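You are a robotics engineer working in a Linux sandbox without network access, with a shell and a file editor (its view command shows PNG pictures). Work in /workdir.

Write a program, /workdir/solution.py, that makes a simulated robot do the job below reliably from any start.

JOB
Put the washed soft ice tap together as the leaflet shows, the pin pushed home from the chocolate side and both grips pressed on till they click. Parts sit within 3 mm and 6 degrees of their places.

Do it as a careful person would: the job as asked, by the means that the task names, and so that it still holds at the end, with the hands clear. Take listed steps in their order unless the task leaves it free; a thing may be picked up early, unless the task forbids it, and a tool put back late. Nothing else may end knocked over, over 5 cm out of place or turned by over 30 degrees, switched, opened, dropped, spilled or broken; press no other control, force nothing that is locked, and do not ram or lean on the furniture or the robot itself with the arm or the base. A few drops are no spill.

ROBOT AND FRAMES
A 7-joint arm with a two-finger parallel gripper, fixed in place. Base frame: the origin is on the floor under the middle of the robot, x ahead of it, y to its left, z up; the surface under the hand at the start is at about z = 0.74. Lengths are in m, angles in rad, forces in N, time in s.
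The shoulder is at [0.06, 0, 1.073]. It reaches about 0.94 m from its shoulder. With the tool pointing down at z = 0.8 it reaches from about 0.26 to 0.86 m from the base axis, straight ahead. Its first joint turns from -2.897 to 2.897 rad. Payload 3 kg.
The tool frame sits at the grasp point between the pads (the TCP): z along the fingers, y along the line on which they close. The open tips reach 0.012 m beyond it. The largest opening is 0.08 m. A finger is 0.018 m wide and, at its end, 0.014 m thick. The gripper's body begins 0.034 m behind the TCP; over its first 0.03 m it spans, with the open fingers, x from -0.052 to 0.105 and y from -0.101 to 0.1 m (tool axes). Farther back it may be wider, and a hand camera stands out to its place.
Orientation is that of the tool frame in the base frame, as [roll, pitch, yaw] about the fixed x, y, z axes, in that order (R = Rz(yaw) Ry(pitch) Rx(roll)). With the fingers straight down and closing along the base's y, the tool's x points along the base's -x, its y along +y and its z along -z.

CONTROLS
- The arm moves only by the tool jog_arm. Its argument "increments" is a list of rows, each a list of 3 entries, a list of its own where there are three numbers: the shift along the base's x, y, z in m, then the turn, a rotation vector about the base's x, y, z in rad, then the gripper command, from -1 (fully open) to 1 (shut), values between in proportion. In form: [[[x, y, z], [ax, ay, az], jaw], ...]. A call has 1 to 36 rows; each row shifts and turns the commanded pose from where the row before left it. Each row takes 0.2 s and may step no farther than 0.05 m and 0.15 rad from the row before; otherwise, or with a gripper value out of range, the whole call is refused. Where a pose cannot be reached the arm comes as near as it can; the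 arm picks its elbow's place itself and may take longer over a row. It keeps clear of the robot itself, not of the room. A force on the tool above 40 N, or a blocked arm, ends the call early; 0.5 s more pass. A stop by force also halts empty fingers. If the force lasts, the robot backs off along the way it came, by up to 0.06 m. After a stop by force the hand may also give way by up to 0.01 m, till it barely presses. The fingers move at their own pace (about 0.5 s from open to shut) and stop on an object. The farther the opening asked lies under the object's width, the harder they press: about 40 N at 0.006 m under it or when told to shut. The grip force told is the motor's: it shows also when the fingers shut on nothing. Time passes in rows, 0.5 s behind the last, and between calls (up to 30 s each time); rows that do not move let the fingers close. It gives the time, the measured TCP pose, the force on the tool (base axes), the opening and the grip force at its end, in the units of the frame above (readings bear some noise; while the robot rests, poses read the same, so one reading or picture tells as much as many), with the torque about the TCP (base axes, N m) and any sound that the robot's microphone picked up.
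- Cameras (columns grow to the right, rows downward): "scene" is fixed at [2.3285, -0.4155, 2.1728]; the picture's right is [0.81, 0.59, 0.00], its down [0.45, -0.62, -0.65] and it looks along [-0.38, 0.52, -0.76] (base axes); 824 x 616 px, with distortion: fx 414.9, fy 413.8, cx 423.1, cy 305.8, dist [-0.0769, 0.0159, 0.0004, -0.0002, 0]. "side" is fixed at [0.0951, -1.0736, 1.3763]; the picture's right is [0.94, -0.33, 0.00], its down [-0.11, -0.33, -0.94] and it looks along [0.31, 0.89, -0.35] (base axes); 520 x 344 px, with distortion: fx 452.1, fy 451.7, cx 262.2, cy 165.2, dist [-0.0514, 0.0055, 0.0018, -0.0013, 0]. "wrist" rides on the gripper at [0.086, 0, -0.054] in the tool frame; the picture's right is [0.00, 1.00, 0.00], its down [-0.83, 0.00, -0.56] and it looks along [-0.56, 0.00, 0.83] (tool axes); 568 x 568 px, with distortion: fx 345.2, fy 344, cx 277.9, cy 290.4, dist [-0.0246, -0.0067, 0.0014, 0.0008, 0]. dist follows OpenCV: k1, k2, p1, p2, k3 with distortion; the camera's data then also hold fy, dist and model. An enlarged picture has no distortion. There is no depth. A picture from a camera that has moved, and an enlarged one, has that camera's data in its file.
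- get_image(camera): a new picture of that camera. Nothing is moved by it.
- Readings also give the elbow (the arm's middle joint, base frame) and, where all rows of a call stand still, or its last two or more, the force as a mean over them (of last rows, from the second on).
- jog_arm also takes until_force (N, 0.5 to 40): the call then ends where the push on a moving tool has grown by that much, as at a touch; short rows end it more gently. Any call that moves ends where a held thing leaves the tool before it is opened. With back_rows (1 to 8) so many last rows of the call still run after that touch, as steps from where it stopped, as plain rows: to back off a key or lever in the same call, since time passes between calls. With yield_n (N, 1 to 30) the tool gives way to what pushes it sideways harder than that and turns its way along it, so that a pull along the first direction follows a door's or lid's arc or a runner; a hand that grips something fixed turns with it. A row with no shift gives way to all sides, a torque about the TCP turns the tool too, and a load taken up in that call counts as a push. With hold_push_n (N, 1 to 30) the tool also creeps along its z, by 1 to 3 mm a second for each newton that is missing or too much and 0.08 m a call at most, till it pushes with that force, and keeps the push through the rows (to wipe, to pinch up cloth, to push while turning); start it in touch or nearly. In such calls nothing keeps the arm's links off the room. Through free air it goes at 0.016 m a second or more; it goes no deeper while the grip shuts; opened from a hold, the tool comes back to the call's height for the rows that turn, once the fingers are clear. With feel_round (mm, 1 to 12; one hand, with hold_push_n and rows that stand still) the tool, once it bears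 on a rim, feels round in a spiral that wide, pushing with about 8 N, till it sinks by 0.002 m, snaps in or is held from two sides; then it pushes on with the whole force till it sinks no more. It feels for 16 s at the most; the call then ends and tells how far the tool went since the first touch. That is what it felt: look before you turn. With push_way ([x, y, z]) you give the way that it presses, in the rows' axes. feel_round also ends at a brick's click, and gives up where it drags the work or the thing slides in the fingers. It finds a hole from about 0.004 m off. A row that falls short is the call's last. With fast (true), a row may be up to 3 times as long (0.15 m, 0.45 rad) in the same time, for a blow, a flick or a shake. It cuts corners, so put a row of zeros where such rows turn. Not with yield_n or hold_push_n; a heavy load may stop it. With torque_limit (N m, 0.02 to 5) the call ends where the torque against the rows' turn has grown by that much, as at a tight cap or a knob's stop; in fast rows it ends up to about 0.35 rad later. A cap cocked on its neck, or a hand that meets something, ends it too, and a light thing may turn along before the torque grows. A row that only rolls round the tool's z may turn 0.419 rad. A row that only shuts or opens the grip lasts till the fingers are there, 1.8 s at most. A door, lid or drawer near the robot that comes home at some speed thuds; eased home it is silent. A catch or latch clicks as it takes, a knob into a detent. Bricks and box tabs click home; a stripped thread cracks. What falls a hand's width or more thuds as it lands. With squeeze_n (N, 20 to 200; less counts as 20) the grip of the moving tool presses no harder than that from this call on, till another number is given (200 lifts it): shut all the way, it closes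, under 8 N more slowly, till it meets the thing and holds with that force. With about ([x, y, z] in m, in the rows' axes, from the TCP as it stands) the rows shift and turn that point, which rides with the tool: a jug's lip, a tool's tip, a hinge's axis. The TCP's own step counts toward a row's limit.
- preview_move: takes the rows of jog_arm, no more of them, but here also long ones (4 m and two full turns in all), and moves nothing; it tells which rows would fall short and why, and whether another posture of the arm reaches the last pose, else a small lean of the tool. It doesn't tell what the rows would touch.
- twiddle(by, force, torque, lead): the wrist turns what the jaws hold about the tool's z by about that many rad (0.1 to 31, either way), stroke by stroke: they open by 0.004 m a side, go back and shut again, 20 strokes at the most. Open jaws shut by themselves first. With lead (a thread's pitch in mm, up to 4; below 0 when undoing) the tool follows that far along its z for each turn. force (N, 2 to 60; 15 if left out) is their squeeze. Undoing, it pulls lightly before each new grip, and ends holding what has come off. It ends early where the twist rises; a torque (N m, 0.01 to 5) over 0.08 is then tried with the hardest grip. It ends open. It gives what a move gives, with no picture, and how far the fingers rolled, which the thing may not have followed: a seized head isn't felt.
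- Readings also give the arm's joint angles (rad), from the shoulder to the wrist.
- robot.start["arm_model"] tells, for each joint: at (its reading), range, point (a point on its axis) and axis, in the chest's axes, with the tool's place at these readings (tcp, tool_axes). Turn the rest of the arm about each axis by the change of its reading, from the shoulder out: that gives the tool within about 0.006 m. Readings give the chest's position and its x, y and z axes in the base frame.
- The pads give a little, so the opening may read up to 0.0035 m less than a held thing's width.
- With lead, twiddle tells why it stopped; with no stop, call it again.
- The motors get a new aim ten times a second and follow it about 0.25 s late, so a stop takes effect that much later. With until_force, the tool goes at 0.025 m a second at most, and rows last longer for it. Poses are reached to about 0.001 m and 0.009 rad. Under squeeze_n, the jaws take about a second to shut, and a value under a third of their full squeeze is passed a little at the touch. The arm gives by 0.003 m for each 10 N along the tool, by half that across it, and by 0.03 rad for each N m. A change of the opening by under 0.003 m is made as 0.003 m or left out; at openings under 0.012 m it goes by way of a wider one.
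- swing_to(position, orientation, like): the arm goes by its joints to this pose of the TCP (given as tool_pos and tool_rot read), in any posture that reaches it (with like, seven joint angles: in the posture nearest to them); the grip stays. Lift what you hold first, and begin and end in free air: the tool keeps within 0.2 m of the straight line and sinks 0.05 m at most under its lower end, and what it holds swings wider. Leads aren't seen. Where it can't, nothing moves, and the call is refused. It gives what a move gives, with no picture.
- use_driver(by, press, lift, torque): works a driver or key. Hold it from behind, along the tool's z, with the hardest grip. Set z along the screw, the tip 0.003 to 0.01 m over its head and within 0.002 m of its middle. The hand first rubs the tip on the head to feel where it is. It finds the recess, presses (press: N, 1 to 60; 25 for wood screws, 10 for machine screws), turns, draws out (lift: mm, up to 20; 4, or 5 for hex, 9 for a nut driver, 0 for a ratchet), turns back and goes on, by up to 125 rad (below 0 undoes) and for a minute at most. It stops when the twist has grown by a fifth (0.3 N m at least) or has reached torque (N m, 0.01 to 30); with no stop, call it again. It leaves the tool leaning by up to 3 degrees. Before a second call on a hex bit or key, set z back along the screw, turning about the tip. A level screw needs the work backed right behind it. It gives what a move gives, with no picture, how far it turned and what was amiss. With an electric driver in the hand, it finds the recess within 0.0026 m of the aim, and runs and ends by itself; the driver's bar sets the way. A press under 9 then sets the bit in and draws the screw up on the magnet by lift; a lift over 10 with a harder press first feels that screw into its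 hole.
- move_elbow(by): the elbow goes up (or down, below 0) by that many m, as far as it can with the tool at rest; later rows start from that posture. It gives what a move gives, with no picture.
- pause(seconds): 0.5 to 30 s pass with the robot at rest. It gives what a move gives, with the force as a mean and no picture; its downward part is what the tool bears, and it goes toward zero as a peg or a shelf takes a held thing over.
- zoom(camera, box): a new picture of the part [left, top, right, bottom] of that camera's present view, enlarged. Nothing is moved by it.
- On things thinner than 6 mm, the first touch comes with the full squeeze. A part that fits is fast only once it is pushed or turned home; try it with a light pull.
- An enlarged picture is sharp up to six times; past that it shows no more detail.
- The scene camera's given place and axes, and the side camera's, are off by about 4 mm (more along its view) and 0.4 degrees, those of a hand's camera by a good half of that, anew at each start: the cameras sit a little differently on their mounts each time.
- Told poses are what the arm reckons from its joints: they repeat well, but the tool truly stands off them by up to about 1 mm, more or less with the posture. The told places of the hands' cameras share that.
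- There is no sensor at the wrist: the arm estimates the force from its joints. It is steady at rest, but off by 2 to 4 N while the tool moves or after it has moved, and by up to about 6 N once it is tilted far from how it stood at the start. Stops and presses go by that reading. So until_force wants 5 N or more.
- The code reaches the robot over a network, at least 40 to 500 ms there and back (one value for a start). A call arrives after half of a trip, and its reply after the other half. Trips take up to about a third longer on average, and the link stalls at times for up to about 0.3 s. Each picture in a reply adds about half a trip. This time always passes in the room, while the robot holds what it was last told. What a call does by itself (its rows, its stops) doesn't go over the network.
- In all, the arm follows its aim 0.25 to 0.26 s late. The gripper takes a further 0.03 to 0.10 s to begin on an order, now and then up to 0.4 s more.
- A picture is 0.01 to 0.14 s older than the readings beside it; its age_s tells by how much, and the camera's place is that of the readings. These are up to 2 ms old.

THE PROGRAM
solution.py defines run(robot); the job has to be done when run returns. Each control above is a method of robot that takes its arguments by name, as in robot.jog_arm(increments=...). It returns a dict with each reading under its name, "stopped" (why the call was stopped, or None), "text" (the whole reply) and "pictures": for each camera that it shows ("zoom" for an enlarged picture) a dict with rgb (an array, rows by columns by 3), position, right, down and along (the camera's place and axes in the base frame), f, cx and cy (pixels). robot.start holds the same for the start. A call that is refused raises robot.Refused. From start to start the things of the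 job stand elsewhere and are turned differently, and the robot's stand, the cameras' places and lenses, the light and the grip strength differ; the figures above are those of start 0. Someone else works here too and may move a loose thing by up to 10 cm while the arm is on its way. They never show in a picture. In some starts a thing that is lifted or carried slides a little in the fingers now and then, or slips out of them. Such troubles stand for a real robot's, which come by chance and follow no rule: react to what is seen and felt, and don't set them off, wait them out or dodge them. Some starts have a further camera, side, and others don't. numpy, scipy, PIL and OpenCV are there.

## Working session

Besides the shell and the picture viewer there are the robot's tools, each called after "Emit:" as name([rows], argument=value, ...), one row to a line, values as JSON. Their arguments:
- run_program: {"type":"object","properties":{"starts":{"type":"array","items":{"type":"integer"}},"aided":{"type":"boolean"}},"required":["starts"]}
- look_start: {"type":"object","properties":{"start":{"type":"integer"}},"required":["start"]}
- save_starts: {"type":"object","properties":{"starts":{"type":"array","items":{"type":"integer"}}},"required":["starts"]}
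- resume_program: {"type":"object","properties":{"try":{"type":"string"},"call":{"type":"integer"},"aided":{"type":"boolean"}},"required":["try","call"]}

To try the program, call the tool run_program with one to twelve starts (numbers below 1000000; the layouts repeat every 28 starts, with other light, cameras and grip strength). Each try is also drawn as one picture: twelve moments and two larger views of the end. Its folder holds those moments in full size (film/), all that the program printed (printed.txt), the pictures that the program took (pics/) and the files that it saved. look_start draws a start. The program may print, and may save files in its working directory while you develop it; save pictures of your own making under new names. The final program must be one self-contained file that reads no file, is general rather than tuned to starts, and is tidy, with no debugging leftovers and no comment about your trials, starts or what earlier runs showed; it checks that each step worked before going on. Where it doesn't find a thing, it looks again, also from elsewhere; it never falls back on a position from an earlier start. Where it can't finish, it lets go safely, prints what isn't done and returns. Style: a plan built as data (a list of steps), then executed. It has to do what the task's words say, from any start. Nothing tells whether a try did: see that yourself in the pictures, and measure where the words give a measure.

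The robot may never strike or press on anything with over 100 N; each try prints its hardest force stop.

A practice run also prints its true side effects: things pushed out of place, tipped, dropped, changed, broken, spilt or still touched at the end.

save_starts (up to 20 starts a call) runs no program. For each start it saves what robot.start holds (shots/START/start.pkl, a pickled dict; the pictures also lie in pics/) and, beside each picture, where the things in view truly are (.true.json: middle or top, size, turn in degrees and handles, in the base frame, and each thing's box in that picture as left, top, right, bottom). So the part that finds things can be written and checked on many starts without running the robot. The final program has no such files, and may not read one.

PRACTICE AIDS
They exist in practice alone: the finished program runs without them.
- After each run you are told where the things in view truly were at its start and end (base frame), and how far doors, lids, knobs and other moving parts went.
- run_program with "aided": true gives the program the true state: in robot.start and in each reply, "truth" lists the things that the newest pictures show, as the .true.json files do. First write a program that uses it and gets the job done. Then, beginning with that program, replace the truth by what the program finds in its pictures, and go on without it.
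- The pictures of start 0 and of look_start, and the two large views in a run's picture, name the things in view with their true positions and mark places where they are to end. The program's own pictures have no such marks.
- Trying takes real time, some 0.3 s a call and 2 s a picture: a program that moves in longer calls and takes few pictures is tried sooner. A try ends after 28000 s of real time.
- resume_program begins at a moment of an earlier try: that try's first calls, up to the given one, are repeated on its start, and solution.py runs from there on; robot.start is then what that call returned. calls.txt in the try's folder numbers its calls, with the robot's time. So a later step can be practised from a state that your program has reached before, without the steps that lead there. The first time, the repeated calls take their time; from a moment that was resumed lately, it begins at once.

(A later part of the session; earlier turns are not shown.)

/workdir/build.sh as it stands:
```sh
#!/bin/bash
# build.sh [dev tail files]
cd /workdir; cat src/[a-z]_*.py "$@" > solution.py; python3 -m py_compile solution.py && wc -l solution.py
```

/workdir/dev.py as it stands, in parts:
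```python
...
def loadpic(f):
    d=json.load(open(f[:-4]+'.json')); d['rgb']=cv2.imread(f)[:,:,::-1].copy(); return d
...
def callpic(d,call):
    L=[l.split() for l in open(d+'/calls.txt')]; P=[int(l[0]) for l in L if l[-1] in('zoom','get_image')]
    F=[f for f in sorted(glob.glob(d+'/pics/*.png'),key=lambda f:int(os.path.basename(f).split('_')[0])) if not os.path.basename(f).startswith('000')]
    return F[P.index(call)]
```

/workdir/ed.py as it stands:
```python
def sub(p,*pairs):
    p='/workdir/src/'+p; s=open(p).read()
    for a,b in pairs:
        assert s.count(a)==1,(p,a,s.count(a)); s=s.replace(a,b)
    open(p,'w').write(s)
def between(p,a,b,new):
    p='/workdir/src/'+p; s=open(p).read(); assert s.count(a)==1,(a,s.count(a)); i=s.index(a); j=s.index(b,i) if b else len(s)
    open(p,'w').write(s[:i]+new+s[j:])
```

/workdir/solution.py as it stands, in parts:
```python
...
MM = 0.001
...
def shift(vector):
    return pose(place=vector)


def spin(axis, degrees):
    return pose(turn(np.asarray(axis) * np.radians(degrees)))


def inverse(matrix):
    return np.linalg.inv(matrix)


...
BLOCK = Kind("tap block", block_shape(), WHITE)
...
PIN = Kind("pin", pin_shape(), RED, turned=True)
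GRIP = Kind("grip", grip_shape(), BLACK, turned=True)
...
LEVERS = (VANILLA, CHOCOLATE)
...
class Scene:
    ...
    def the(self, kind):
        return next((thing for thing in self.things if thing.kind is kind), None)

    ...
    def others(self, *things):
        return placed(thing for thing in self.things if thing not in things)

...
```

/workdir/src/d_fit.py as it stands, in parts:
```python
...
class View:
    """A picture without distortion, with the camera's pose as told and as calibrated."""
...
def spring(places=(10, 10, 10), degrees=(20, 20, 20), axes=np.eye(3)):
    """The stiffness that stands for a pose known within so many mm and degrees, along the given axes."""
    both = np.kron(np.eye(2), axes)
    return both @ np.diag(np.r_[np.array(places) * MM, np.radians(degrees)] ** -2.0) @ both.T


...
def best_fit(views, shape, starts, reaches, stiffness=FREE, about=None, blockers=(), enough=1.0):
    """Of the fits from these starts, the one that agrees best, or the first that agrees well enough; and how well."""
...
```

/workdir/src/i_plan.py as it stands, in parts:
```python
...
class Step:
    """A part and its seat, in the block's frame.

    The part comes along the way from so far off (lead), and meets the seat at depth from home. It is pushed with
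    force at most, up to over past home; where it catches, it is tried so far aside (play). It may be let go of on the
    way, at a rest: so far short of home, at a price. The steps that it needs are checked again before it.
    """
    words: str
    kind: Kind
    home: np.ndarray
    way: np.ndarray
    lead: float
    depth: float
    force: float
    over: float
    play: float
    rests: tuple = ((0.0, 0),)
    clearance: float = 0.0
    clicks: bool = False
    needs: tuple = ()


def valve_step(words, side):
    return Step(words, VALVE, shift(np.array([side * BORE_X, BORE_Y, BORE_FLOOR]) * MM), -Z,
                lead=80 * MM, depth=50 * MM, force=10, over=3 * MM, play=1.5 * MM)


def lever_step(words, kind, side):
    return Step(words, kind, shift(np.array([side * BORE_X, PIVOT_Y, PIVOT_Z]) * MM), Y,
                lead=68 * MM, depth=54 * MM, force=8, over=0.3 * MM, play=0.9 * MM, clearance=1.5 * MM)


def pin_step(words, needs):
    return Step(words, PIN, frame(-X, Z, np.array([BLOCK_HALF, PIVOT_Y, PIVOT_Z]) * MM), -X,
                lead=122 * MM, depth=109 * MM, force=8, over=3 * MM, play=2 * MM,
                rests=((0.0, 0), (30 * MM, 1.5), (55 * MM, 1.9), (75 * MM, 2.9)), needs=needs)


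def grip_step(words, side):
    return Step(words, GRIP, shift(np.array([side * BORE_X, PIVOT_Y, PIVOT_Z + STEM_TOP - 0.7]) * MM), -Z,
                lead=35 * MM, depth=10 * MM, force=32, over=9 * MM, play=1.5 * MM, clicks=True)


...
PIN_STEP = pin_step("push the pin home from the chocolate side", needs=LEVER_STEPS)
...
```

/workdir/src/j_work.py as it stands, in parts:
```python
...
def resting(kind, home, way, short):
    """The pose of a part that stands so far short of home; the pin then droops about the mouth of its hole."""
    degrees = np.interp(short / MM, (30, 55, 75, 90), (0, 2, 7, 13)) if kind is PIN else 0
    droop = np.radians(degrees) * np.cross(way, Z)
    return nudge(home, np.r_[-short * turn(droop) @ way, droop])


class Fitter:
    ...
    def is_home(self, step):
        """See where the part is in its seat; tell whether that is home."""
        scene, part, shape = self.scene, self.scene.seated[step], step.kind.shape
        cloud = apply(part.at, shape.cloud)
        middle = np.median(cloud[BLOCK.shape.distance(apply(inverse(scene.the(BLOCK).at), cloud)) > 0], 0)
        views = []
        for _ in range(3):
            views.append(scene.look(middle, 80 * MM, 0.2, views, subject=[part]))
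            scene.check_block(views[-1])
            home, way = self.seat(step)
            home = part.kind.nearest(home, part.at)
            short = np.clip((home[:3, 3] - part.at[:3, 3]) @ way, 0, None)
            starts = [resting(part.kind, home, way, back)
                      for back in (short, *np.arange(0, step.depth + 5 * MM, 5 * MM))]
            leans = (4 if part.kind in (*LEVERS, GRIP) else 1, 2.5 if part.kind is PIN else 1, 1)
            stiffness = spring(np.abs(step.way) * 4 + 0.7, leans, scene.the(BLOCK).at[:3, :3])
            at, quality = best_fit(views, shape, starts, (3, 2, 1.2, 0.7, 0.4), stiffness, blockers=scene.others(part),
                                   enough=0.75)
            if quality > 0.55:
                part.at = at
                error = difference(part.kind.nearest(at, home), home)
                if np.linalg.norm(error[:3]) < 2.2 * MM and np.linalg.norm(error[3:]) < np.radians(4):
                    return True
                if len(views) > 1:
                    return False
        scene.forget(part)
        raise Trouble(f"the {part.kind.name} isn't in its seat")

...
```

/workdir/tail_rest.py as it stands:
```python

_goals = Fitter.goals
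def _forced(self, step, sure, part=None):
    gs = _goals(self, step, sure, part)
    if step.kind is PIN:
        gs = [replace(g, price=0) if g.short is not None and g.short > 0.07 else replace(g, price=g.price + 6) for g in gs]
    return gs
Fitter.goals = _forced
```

View /workdir/v/c.png

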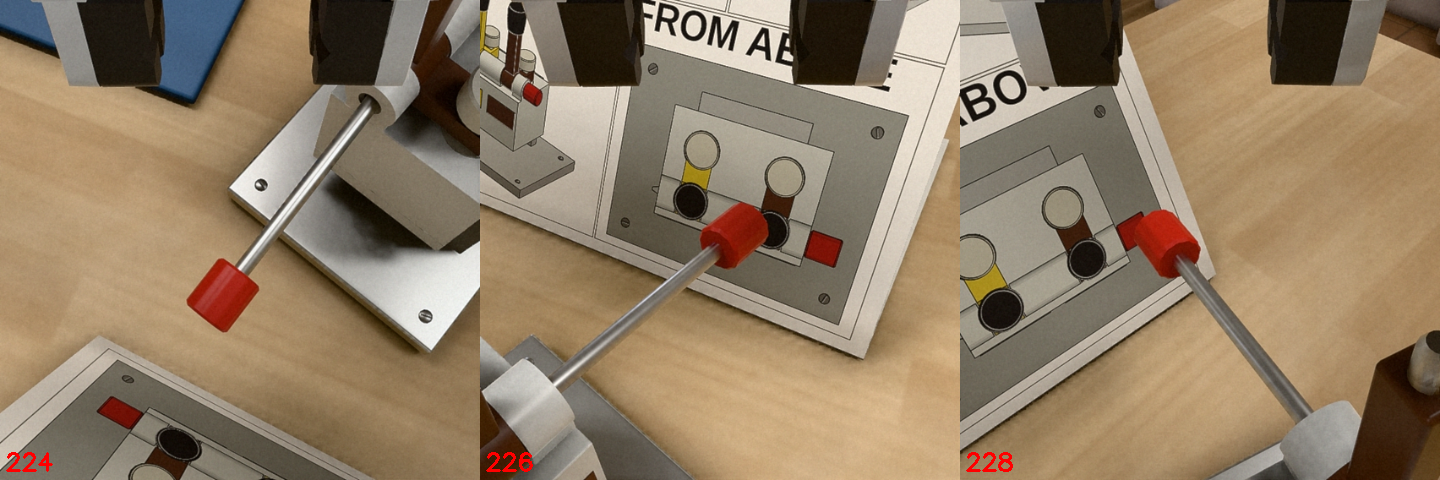

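```bash
cd /workdir && sed -n '/^def fit(/,/^def /p' src/d_fit.py; python3 - <<'E'
from ed import *
sub('j_work.py',("""            leans = (4 if part.kind in (*LEVERS, GRIP) else 1, 2.5 if part.kind is PIN else 1, 1)
            stiffness = spring(np.abs(step.way) * 4 + 0.7, leans, scene.the(BLOCK).at[:3, :3])
            at, quality = best_fit(views, shape, starts, (3, 2, 1.2, 0.7, 0.4), stiffness, blockers=scene.others(part),
                                   enough=0.75)
""","""            stiffness = spring(np.abs(step.way) * 4 + 0.7, step.leans, scene.the(BLOCK).at[:3, :3])
            at, quality = best_fit(views, shape, starts, (3, 2, 1.2, 0.7, 0.4), stiffness,
                                   home[:3, 3] if part.kind is PIN else None, scene.others(part), enough=0.75)
"""))
sub('i_plan.py',("""    way, at a rest: so far short of home, at a price. The steps that it needs are checked again before it.
""","""    way, at a rest: so far short of home, at a price. In the seat it may lean by so many degrees about each axis. The
    steps that it needs are checked again before it.
"""),("""    play: float
""","""    play: float
    leans: tuple
"""),
("over=3 * MM, play=1.5 * MM)","over=3 * MM, play=1.5 * MM, leans=(1, 1, 1))"),
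("""over=0.3 * MM, play=0.9 * MM, clearance=1.5 * MM)""","""over=0.3 * MM, play=0.9 * MM, leans=(4, 1, 1),
                clearance=1.5 * MM)"""),
("over=3 * MM, play=2 * MM,\n","over=3 * MM, play=2 * MM, leans=(1, 3, 3),\n"),
("over=9 * MM, play=1.5 * MM, clicks=True)","over=9 * MM, play=1.5 * MM, leans=(4, 1, 1), clicks=True)"))
E
./build.sh; awk 'length>120' solution.py; ./build.sh tail_spy.py tail_dev.py tail_rest.py
cat > t74.py <<'E'
from dev import *
d='runs/041_start114'; views=[]
for c in (224,226,228):
    p=callpic(d,c); p=loadpic(p) if isinstance(p,str) else p
    views.append(View(p))
for v in views:
    block=shift((0.438,0.626,0.74))@spin(Z,27)
    block,q=best_fit([v],BLOCK.shape,[block],(6,4,3,2,1.2,0.7),spring((3,3,3),(0.3,0.3,1))); print('block',q,block[:3,3]*1000)
    step=PIN_STEP; home=block@step.home; way=block[:3,:3]@step.way
    for about,leans in ((None,(1,2.5,1)),(home[:3,3],(1,3,3))):
        at,q=best_fit([v],PIN.shape,[resting(PIN,home,way,0.075)],(3,2,1.2,0.7,0.4),spring((4.7,0.7,0.7),leans,block[:3,:3]),about,blockers=[(BLOCK.shape,block)])
        rel=inverse(block)@at
        print(round(q,2),(rel[:3,3]*1000).round(1),np.degrees(np.arcsin(rel[2,2])).round(1), np.degrees(np.arcsin(rel[1,2])).round(1))
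E
python3 t74.py
```

```text
def fit(views, shape, at, reaches, stiffness=FREE, about=None, blockers=()):
    """The pose near the given one that lays the model's edges on those of the pictures.

    The edges are sought within each of the reaches (mm) in turn; a spring holds the pose at a point.
    """
    pivot = shift(shape.middle if about is None else apply(inverse(at), about))
    first = now = at @ pivot
    for reach in np.array(reaches) * MM:
        matches = [match_edges(view, shape, now @ inverse(pivot), reach, blockers) for view in views]
        matches = [match for match in matches if match is not None]
        if not matches:
            break
        rows = np.vstack([motion_rows(match, now[:3, 3]) for match in matches])
        offset = np.concatenate([match.offset for match in matches])
        weight = np.concatenate([match.weight * 30 / max(len(match.weight), 300) for match in matches])
        weight /= max(0.35 * reach, 0.15 * MM) ** 2
        step, pull = np.zeros(6), stiffness @ difference(first, now)
        for width in (1.5, 1.0, 0.7, 0.5):
            trust = weight * robust(offset - rows @ step, max(width * reach, 0.25 * MM))
            step = np.linalg.solve(rows.T @ (rows * trust[:, None]) + stiffness, rows.T @ (trust * offset) + pull)
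        now = nudge(now, step)
    return now @ inverse(pivot)


def agreement(views, shape, at, tolerance=0.5, blockers=()):
2434 solution.py
2527 solution.py
block 0.6610125879733436 [439.82 628.25 739.95]
0.48 [127.3 -21.4  99.7] 7.3 0.3
0.48 [127.3 -20.2  99.3] 7.5 -0.5
block 0.9336919543172167 [437.67 621.84 739.06]
0.61 [125.6 -20.  101.5] 5.5 -0.9
0.73 [126.6 -18.3 100. ] 6.8 -2.5
block 0.703490571337059 [435.86 624.49 738.87]
0.45 [126.7 -21.1  99.2] 7.7 0.2
0.46 [126.4 -20.5  99.3] 7.6 -0.9
```

```bash
cd /workdir && sed -i 's/for about,leans in .*/for about,leans,R in ((home[:3,3],(1,3,3),(3,2,1.2,0.7,0.4)),(home[:3,3],(1,3,3),(5,3,2,1.2,0.7,0.4)),(home[:3,3],(1,3,3),(6,4,3,2,1.2,0.7,0.4))):/; s/0.075)\],(3,2,1.2,0.7,0.4)/0.075)],R/' t74.py && python3 t74.py
```

```text
block 0.6610125879733436 [439.82 628.25 739.95]
0.48 [127.3 -20.2  99.3] 7.5 -0.5
0.84 [127.1 -18.2  98. ] 8.4 -2.3
0.84 [127.1 -18.2  98. ] 8.5 -2.3
block 0.9336919543172167 [437.67 621.84 739.06]
0.73 [126.6 -18.3 100. ] 6.8 -2.5
0.73 [126.6 -18.3 100. ] 6.9 -2.5
0.72 [126.7 -18.3 100. ] 6.9 -2.5
block 0.703490571337059 [435.86 624.49 738.87]
0.46 [126.4 -20.5  99.3] 7.6 -0.9
0.86 [127.1 -18.   98.8] 7.6 -2.2
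0.86 [127.1 -18.   98.9] 7.6 -2.2
```

```bash
cd /workdir && python3 - <<'E'
from ed import *
sub('j_work.py',("""            at, quality = best_fit(views, shape, starts, (3, 2, 1.2, 0.7, 0.4), stiffness,
                                   home[:3, 3] if part.kind is PIN else None, scene.others(part), enough=0.75)
""","""            coarse, about = ((5, 3), home[:3, 3]) if part.kind is PIN else ((3,), None)
            at, quality = best_fit(views, shape, starts, (*coarse, 2, 1.2, 0.7, 0.4), stiffness, about,
                                   scene.others(part), enough=0.75)
"""))
E
./build.sh; awk 'length>120' solution.py; ./build.sh tail_spy.py tail_dev.py
```

```text
2435 solution.py
2520 solution.py
```

Emit:
run_program(starts=[140,141,142,143,144,145,146,147,148,149,150,151], aided=true)

```text
start 140: the program ran to its end; ended at 682 s after 286 calls; force stops 0; side effects: none; picture: runs/042_start140/film.png
truly, at the start (base frame, m): soft ice tap block middle [0.642, 0.143, 0.8], turned -161.0 degrees; draw valve middle [0.664, 0.4, 0.789], turned -123.0 degrees; vanilla lever middle [0.667, -0.011, 0.789], turned -145.0 degrees; draw valve middle [0.656, 0.357, 0.789], turned 0.0 degrees; chocolate lever middle [0.639, -0.101, 0.789], turned 63.0 degrees; pivot pin middle [0.551, -0.081, 0.762], turned -90.0 degrees; lever grip middle [0.47, 0.372, 0.754], turned 79.0 degrees; lever grip middle [0.601, 0.272, 0.752], turned 166.0 degrees; lever board middle [0.595, -0.075, 0.752], turned -90.0 degrees
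truly, at the end (base frame, m): soft ice tap block middle [0.642, 0.143, 0.8], turned -161.0 degrees; draw valve middle [0.62, 0.123, 0.827], turned -55.0 degrees; vanilla lever middle [0.667, 0.158, 0.877], turned -162.0 degrees; draw valve middle [0.673, 0.141, 0.827], turned 28.0 degrees; chocolate lever middle [0.614, 0.14, 0.877], turned -162.0 degrees; pivot pin middle [0.628, 0.162, 0.848], turned -161.0 degrees; lever grip middle [0.609, 0.155, 0.92], turned -132.0 degrees; lever grip middle [0.662, 0.173, 0.92], turned 32.0 degrees; soft ice tap leaflet middle [0.896, 0.181, 0.873], turned -91.0 degrees; valve board middle [0.595, 0.365, 0.751], turned -90.0 degrees; lever board middle [0.595, -0.075, 0.752], turned -90.0 degrees
press a grip onto the vanilla lever: the grip is no longer where it was
calls 286 cpu 101 real 719

start 141: the program ran to its end; ended at 702 s after 323 calls; force stops 0; side effects: none; picture: runs/042_start141/film.png
truly, at the start (base frame, m): soft ice tap block middle [0.365, 0.643, 0.8], turned 54.0 degrees; draw valve middle [0.072, 0.759, 0.752], turned -136.0 degrees; vanilla lever middle [0.505, 0.454, 0.789], turned -55.0 degrees; draw valve middle [0.309, 0.764, 0.752], turned -45.0 degrees; chocolate lever middle [0.575, 0.434, 0.789], turned -139.0 degrees; pivot pin middle [0.473, 0.377, 0.762], turned -55.0 degrees; lever grip middle [0.146, 0.694, 0.764], turned -110.0 degrees; lever grip middle [0.197, 0.643, 0.764], turned -98.0 degrees; valve board middle [0.198, 0.714, 0.751], turned -45.0 degrees
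truly, at the end (base frame, m): soft ice tap block middle [0.322, 0.554, 0.8], turned 34.0 degrees; draw valve middle [0.292, 0.549, 0.827], turned 146.0 degrees; vanilla lever middle [0.302, 0.534, 0.877], turned 34.0 degrees; draw valve middle [0.339, 0.58, 0.827], turned -12.0 degrees; chocolate lever middle [0.348, 0.565, 0.877], turned 34.0 degrees; pivot pin middle [0.341, 0.54, 0.848], turned 34.0 degrees; lever grip middle [0.311, 0.521, 0.92], turned -6.0 degrees; lever grip middle [0.357, 0.552, 0.92], turned -5.0 degrees; lever board middle [0.506, 0.407, 0.752], turned -55.0 degrees; valve board middle [0.198, 0.714, 0.751], turned -45.0 degrees; soft ice tap leaflet middle [0.582, 0.778, 0.873], turned -40.0 degrees
bring the block within reach: the tap block is no longer where it was
calls 323 cpu 107 real 770

start 142: the program ran to its end; ended at 933 s after 430 calls; force stops 0; side effects: none; picture: runs/042_start142/film.png
truly, at the start (base frame, m): soft ice tap block middle [0.438, 0.626, 0.8], turned 27.0 degrees; draw valve middle [0.148, 0.822, 0.752], turned 39.0 degrees; vanilla lever middle [0.483, 0.561, 0.759], turned 133.0 degrees; draw valve middle [0.246, 0.734, 0.789], turned 38.0 degrees; chocolate lever middle [0.627, 0.455, 0.789], turned 67.0 degrees; pivot pin middle [0.517, 0.403, 0.762], turned -45.0 degrees; lever grip middle [0.114, 0.739, 0.752], turned -43.0 degrees; lever grip middle [0.178, 0.694, 0.764], turned 127.0 degrees; valve board middle [0.239, 0.735, 0.751], turned -58.0 degrees
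truly, at the end (base frame, m): soft ice tap block middle [0.438, 0.626, 0.8], turned 27.0 degrees; draw valve middle [0.458, 0.649, 0.827], turned -156.0 degrees; vanilla lever middle [0.416, 0.608, 0.877], turned 27.0 degrees; draw valve middle [0.407, 0.624, 0.827], turned 124.0 degrees; chocolate lever middle [0.466, 0.634, 0.877], turned 26.0 degrees; pivot pin middle [0.454, 0.61, 0.849], turned 26.0 degrees; lever grip middle [0.473, 0.619, 0.92], turned -83.0 degrees; lever grip middle [0.423, 0.594, 0.92], turned 155.0 degrees; lever board middle [0.547, 0.437, 0.752], turned -46.0 degrees; soft ice tap leaflet middle [0.565, 0.873, 0.873], turned -49.0 degrees; valve board middle [0.239, 0.735, 0.751], turned -58.0 degrees
drop a valve into the chocolate bore: the valve is no longer where it was
slide the vanilla lever onto its valve: a move ended early: the held thing left the tool; the commanded pose is now the measured one
calls 429 cpu 153 real 902

start 143: the program ran to its end; ended at 530 s after 214 calls; force stops 0; side effects: none; picture: runs/042_start143/film.png
truly, at the start (base frame, m): soft ice tap block middle [0.573, 0.156, 0.8], turned 62.0 degrees; draw valve middle [0.515, 0.485, 0.752], turned 0.0 degrees; vanilla lever middle [0.556, -0.034, 0.789], turned 53.0 degrees; draw valve middle [0.6, 0.292, 0.789], turned -15.0 degrees; chocolate lever middle [0.562, -0.098, 0.789], turned -97.0 degrees; pivot pin middle [0.495, -0.065, 0.762], turned -97.0 degrees; lever grip middle [0.391, 0.424, 0.752], turned 89.0 degrees; lever grip middle [0.508, 0.381, 0.764], turned -91.0 degrees; lever board middle [0.54, -0.065, 0.752], turned -97.0 degrees
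truly, at the end (base frame, m): soft ice tap block middle [0.573, 0.156, 0.8], turned 62.0 degrees; draw valve middle [0.576, 0.187, 0.827], turned -119.0 degrees; vanilla lever middle [0.564, 0.129, 0.877], turned 61.0 degrees; draw valve middle [0.549, 0.138, 0.827], turned 91.0 degrees; chocolate lever middle [0.591, 0.178, 0.877], turned 61.0 degrees; pivot pin middle [0.595, 0.153, 0.848], turned 62.0 degrees; lever grip middle [0.605, 0.17, 0.92], turned -154.0 degrees; lever grip middle [0.578, 0.121, 0.92], turned -120.0 degrees; soft ice tap leaflet middle [0.857, 0.188, 0.873], turned -88.0 degrees; lever board middle [0.54, -0.065, 0.752], turned -97.0 degrees; valve board middle [0.545, 0.365, 0.751], turned -90.0 degrees
calls 214 cpu 60 real 562

start 144: the program ran to its end; ended at 692 s after 302 calls; force stops 0; side effects: none; picture: runs/042_start144/film.png
truly, at the start (base frame, m): soft ice tap block middle [0.64, 0.169, 0.8], turned -76.0 degrees; draw valve middle [0.65, 0.445, 0.789], turned -144.0 degrees; vanilla lever middle [0.657, 0.058, 0.748], turned -130.0 degrees; draw valve middle [0.548, 0.389, 0.789], turned 36.0 degrees; chocolate lever middle [0.608, -0.093, 0.789], turned 172.0 degrees; pivot pin middle [0.535, -0.082, 0.762], turned -94.0 degrees; lever grip middle [0.57, 0.332, 0.764], turned 156.0 degrees; lever grip middle [0.746, 0.319, 0.752], turned -107.0 degrees; lever board middle [0.579, -0.08, 0.752], turned -94.0 degrees
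truly, at the end (base frame, m): soft ice tap block middle [0.64, 0.169, 0.8], turned -76.0 degrees; draw valve middle [0.658, 0.145, 0.827], turned 173.0 degrees; vanilla lever middle [0.628, 0.195, 0.877], turned -77.0 degrees; draw valve middle [0.645, 0.199, 0.827], turned 11.0 degrees; chocolate lever middle [0.641, 0.141, 0.877], turned -76.0 degrees; pivot pin middle [0.621, 0.157, 0.848], turned -76.0 degrees; lever grip middle [0.612, 0.192, 0.92], turned 90.0 degrees; lever grip middle [0.626, 0.138, 0.92], turned 176.0 degrees; soft ice tap leaflet middle [0.901, 0.202, 0.873], turned -100.0 degrees; valve board middle [0.591, 0.389, 0.751], turned -86.0 degrees; lever board middle [0.58, -0.08, 0.752], turned -94.0 degrees
slide the chocolate lever onto its valve: the chocolate lever has slipped out of the fingers
calls 302 cpu 91 real 734

start 145: the program ran to its end; ended at 538 s after 237 calls; force stops 0; side effects: none; picture: runs/042_start145/film.png
truly, at the start (base frame, m): soft ice tap block middle [0.437, 0.616, 0.8], turned -151.0 degrees; draw valve middle [0.295, 0.561, 0.752], turned 45.0 degrees; vanilla lever middle [0.57, 0.43, 0.789], turned -3.0 degrees; draw valve middle [0.173, 0.722, 0.789], turned 27.0 degrees; chocolate lever middle [0.515, 0.398, 0.789], turned -172.0 degrees; pivot pin middle [0.51, 0.329, 0.762], turned -49.0 degrees; lever grip middle [0.178, 0.656, 0.764], turned -157.0 degrees; lever grip middle [0.235, 0.677, 0.764], turned -116.0 degrees
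truly, at the end (base frame, m): soft ice tap block middle [0.437, 0.616, 0.8], turned -151.0 degrees; draw valve middle [0.418, 0.592, 0.827], turned 179.0 degrees; vanilla lever middle [0.459, 0.635, 0.877], turned -151.0 degrees; draw valve middle [0.468, 0.619, 0.827], turned 115.0 degrees; chocolate lever middle [0.41, 0.607, 0.877], turned -151.0 degrees; pivot pin middle [0.42, 0.631, 0.848], turned -151.0 degrees; lever grip middle [0.402, 0.621, 0.92], turned -170.0 degrees; lever grip middle [0.451, 0.649, 0.92], turned 133.0 degrees; soft ice tap leaflet middle [0.586, 0.78, 0.873], turned -43.0 degrees; valve board middle [0.233, 0.679, 0.751], turned -45.0 degrees; lever board middle [0.54, 0.363, 0.752], turned -49.0 degrees
calls 237 cpu 60 real 588

start 146: the program ran to its end; ended at 656 s after 310 calls; force stops 0; side effects: none; picture: runs/042_start146/film.png
truly, at the start (base frame, m): soft ice tap block middle [0.392, 0.616, 0.8], turned -108.0 degrees; draw valve middle [0.316, 0.834, 0.752], turned 127.0 degrees; vanilla lever middle [0.52, 0.492, 0.789], turned 43.0 degrees; draw valve middle [0.196, 0.618, 0.752], turned 138.0 degrees; chocolate lever middle [0.595, 0.443, 0.789], turned -144.0 degrees; pivot pin middle [0.514, 0.4, 0.762], turned -40.0 degrees; lever grip middle [0.139, 0.786, 0.752], turned 36.0 degrees; lever grip middle [0.235, 0.736, 0.764], turned -121.0 degrees; lever board middle [0.539, 0.437, 0.752], turned -40.0 degrees
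truly, at the end (base frame, m): soft ice tap block middle [0.392, 0.616, 0.8], turned -108.0 degrees; draw valve middle [0.395, 0.585, 0.827], turned 153.0 degrees; vanilla lever middle [0.395, 0.644, 0.877], turned -108.0 degrees; draw valve middle [0.412, 0.639, 0.827], turned -26.0 degrees; chocolate lever middle [0.378, 0.591, 0.877], turned -108.0 degrees; pivot pin middle [0.369, 0.615, 0.848], turned -108.0 degrees; lever grip middle [0.363, 0.596, 0.92], turned -44.0 degrees; lever grip middle [0.379, 0.649, 0.92], turned -120.0 degrees; soft ice tap leaflet middle [0.604, 0.838, 0.873], turned -40.0 degrees; valve board middle [0.233, 0.75, 0.751], turned -45.0 degrees; lever board middle [0.539, 0.437, 0.752], turned -40.0 degrees
push the pin home from the chocolate side: a move ended early: the held thing left the tool; the commanded pose is now the measured one
calls 309 cpu 95 real 728

start 147: the program ran to its end; ended at 650 s after 265 calls; force stops 0; side effects: none; picture: runs/042_start147/film.png
truly, at the start (base frame, m): soft ice tap block middle [0.451, 0.639, 0.8], turned -149.0 degrees; draw valve middle [0.233, 0.57, 0.752], turned 128.0 degrees; vanilla lever middle [0.62, 0.423, 0.789], turned 115.0 degrees; draw valve middle [0.351, 0.72, 0.789], turned 11.0 degrees; chocolate lever middle [0.505, 0.478, 0.779], turned -54.0 degrees; pivot pin middle [0.552, 0.368, 0.762], turned -45.0 degrees; lever grip middle [0.277, 0.836, 0.752], turned 169.0 degrees; lever grip middle [0.221, 0.749, 0.764], turned -16.0 degrees
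truly, at the end (base frame, m): soft ice tap block middle [0.451, 0.639, 0.8], turned -149.0 degrees; draw valve middle [0.434, 0.615, 0.827], turned -42.0 degrees; vanilla lever middle [0.472, 0.659, 0.877], turned -150.0 degrees; draw valve middle [0.481, 0.643, 0.827], turned 61.0 degrees; chocolate lever middle [0.424, 0.63, 0.877], turned -149.0 degrees; pivot pin middle [0.433, 0.654, 0.848], turned -150.0 degrees; lever grip middle [0.416, 0.643, 0.92], turned 74.0 degrees; lever grip middle [0.464, 0.672, 0.92], turned 46.0 degrees; soft ice tap leaflet middle [0.597, 0.827, 0.873], turned -42.0 degrees; valve board middle [0.273, 0.714, 0.751], turned -47.0 degrees; lever board middle [0.58, 0.403, 0.752], turned -45.0 degrees
press a grip onto the chocolate lever: the grip has slipped out of the fingers
calls 265 cpu 77 real 668

start 148: the program ran to its end; ended at 539 s after 256 calls; force stops 0; side effects: none; picture: runs/042_start148/film.png
truly, at the start (base frame, m): soft ice tap block middle [0.632, 0.164, 0.8], turned 119.0 degrees; draw valve middle [0.565, 0.384, 0.789], turned 37.0 degrees; vanilla lever middle [0.671, 0.065, 0.748], turned -95.0 degrees; draw valve middle [0.477, 0.406, 0.752], turned -92.0 degrees; chocolate lever middle [0.596, -0.077, 0.789], turned 17.0 degrees; pivot pin middle [0.55, -0.085, 0.762], turned -94.0 degrees; lever grip middle [0.586, 0.431, 0.764], turned 2.0 degrees; lever grip middle [0.588, 0.333, 0.764], turned -113.0 degrees; valve board middle [0.595, 0.365, 0.751], turned -90.0 degrees
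truly, at the end (base frame, m): soft ice tap block middle [0.632, 0.164, 0.8], turned 119.0 degrees; draw valve middle [0.635, 0.134, 0.827], turned 34.0 degrees; vanilla lever middle [0.65, 0.142, 0.877], turned 118.0 degrees; draw valve middle [0.608, 0.183, 0.827], turned 94.0 degrees; chocolate lever middle [0.623, 0.192, 0.877], turned 119.0 degrees; pivot pin middle [0.647, 0.182, 0.848], turned 118.0 degrees; lever grip middle [0.637, 0.199, 0.92], turned 41.0 degrees; lever grip middle [0.664, 0.15, 0.92], turned -125.0 degrees; soft ice tap leaflet middle [0.895, 0.144, 0.873], turned -84.0 degrees; valve board middle [0.595, 0.365, 0.751], turned -90.0 degrees; lever board middle [0.595, -0.082, 0.752], turned -94.0 degrees
calls 256 cpu 69 real 609

start 149: the program ran to its end; ended at 520 s after 234 calls; force stops 0; side effects: none; picture: runs/042_start149/film.png
truly, at the start (base frame, m): soft ice tap block middle [0.661, 0.138, 0.8], turned 179.0 degrees; draw valve middle [0.618, 0.494, 0.752], turned 1.0 degrees; vanilla lever middle [0.65, -0.091, 0.789], turned -96.0 degrees; draw valve middle [0.722, 0.441, 0.752], turned -92.0 degrees; chocolate lever middle [0.613, -0.123, 0.789], turned -96.0 degrees; pivot pin middle [0.546, -0.092, 0.762], turned -96.0 degrees; lever grip middle [0.663, 0.222, 0.752], turned 146.0 degrees; lever grip middle [0.597, 0.346, 0.764], turned -134.0 degrees; lever board middle [0.59, -0.091, 0.752], turned -96.0 degrees
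truly, at the end (base frame, m): soft ice tap block middle [0.661, 0.138, 0.8], turned 179.0 degrees; draw valve middle [0.689, 0.127, 0.827], turned 51.0 degrees; vanilla lever middle [0.688, 0.145, 0.877], turned 179.0 degrees; draw valve middle [0.633, 0.127, 0.827], turned -1.0 degrees; chocolate lever middle [0.632, 0.145, 0.877], turned 180.0 degrees; pivot pin middle [0.653, 0.161, 0.848], turned 180.0 degrees; lever grip middle [0.632, 0.161, 0.92], turned -67.0 degrees; lever grip middle [0.689, 0.161, 0.92], turned -6.0 degrees; soft ice tap leaflet middle [0.923, 0.195, 0.873], turned -95.0 degrees; lever board middle [0.59, -0.091, 0.752], turned -96.0 degrees; valve board middle [0.597, 0.368, 0.751], turned -89.0 degrees
calls 233 cpu 61 real 565

start 150: the program ran to its end; ended at 514 s after 214 calls; force stops 0; side effects: none; picture: runs/042_start150/film.png
truly, at the start (base frame, m): soft ice tap block middle [0.697, 0.093, 0.8], turned 116.0 degrees; draw valve middle [0.591, 0.329, 0.789], turned 18.0 degrees; vanilla lever middle [0.636, -0.069, 0.789], turned 68.0 degrees; draw valve middle [0.628, 0.257, 0.789], turned -103.0 degrees; chocolate lever middle [0.608, -0.125, 0.789], turned -116.0 degrees; pivot pin middle [0.536, -0.122, 0.762], turned -95.0 degrees; lever grip middle [0.658, 0.307, 0.764], turned -146.0 degrees; lever grip middle [0.514, 0.284, 0.764], turned 56.0 degrees; lever board middle [0.581, -0.121, 0.752], turned -95.0 degrees
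truly, at the end (base frame, m): soft ice tap block middle [0.697, 0.093, 0.8], turned 116.0 degrees; draw valve middle [0.699, 0.062, 0.827], turned 12.0 degrees; vanilla lever middle [0.714, 0.07, 0.877], turned 116.0 degrees; draw valve middle [0.674, 0.112, 0.827], turned -106.0 degrees; chocolate lever middle [0.689, 0.121, 0.877], turned 117.0 degrees; pivot pin middle [0.713, 0.109, 0.849], turned 116.0 degrees; lever grip middle [0.703, 0.128, 0.92], turned -31.0 degrees; lever grip middle [0.728, 0.077, 0.92], turned 63.0 degrees; soft ice tap leaflet middle [0.938, 0.086, 0.873], turned -89.0 degrees; lever board middle [0.581, -0.12, 0.752], turned -94.0 degrees; valve board middle [0.583, 0.321, 0.751], turned -82.0 degrees
calls 214 cpu 61 real 589

start 151: the program ran to its end; ended at 542 s after 237 calls; force stops 0; side effects: none; picture: runs/042_start151/film.png
truly, at the start (base frame, m): soft ice tap block middle [0.387, 0.611, 0.8], turned 127.0 degrees; draw valve middle [0.218, 0.744, 0.789], turned -145.0 degrees; vanilla lever middle [0.498, 0.442, 0.789], turned -135.0 degrees; draw valve middle [0.039, 0.682, 0.752], turned 137.0 degrees; chocolate lever middle [0.507, 0.485, 0.789], turned 40.0 degrees; pivot pin middle [0.462, 0.37, 0.762], turned -45.0 degrees; lever grip middle [0.122, 0.742, 0.764], turned -94.0 degrees; lever grip middle [0.308, 0.732, 0.752], turned 149.0 degrees
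truly, at the end (base frame, m): soft ice tap block middle [0.333, 0.558, 0.8], turned 121.0 degrees; draw valve middle [0.337, 0.527, 0.827], turned -154.0 degrees; vanilla lever middle [0.352, 0.537, 0.877], turned 122.0 degrees; draw valve middle [0.308, 0.575, 0.827], turned 139.0 degrees; chocolate lever middle [0.323, 0.584, 0.877], turned 121.0 degrees; pivot pin middle [0.348, 0.575, 0.849], turned 121.0 degrees; lever grip middle [0.365, 0.545, 0.92], turned -4.0 degrees; lever grip middle [0.337, 0.592, 0.92], turned 113.0 degrees; lever board middle [0.49, 0.406, 0.752], turned -45.0 degrees; valve board middle [0.198, 0.714, 0.751], turned -45.0 degrees; soft ice tap leaflet middle [0.569, 0.795, 0.873], turned -44.0 degrees
drop a valve into the vanilla bore: the tap block is no longer where it was
calls 237 cpu 66 real 591
```

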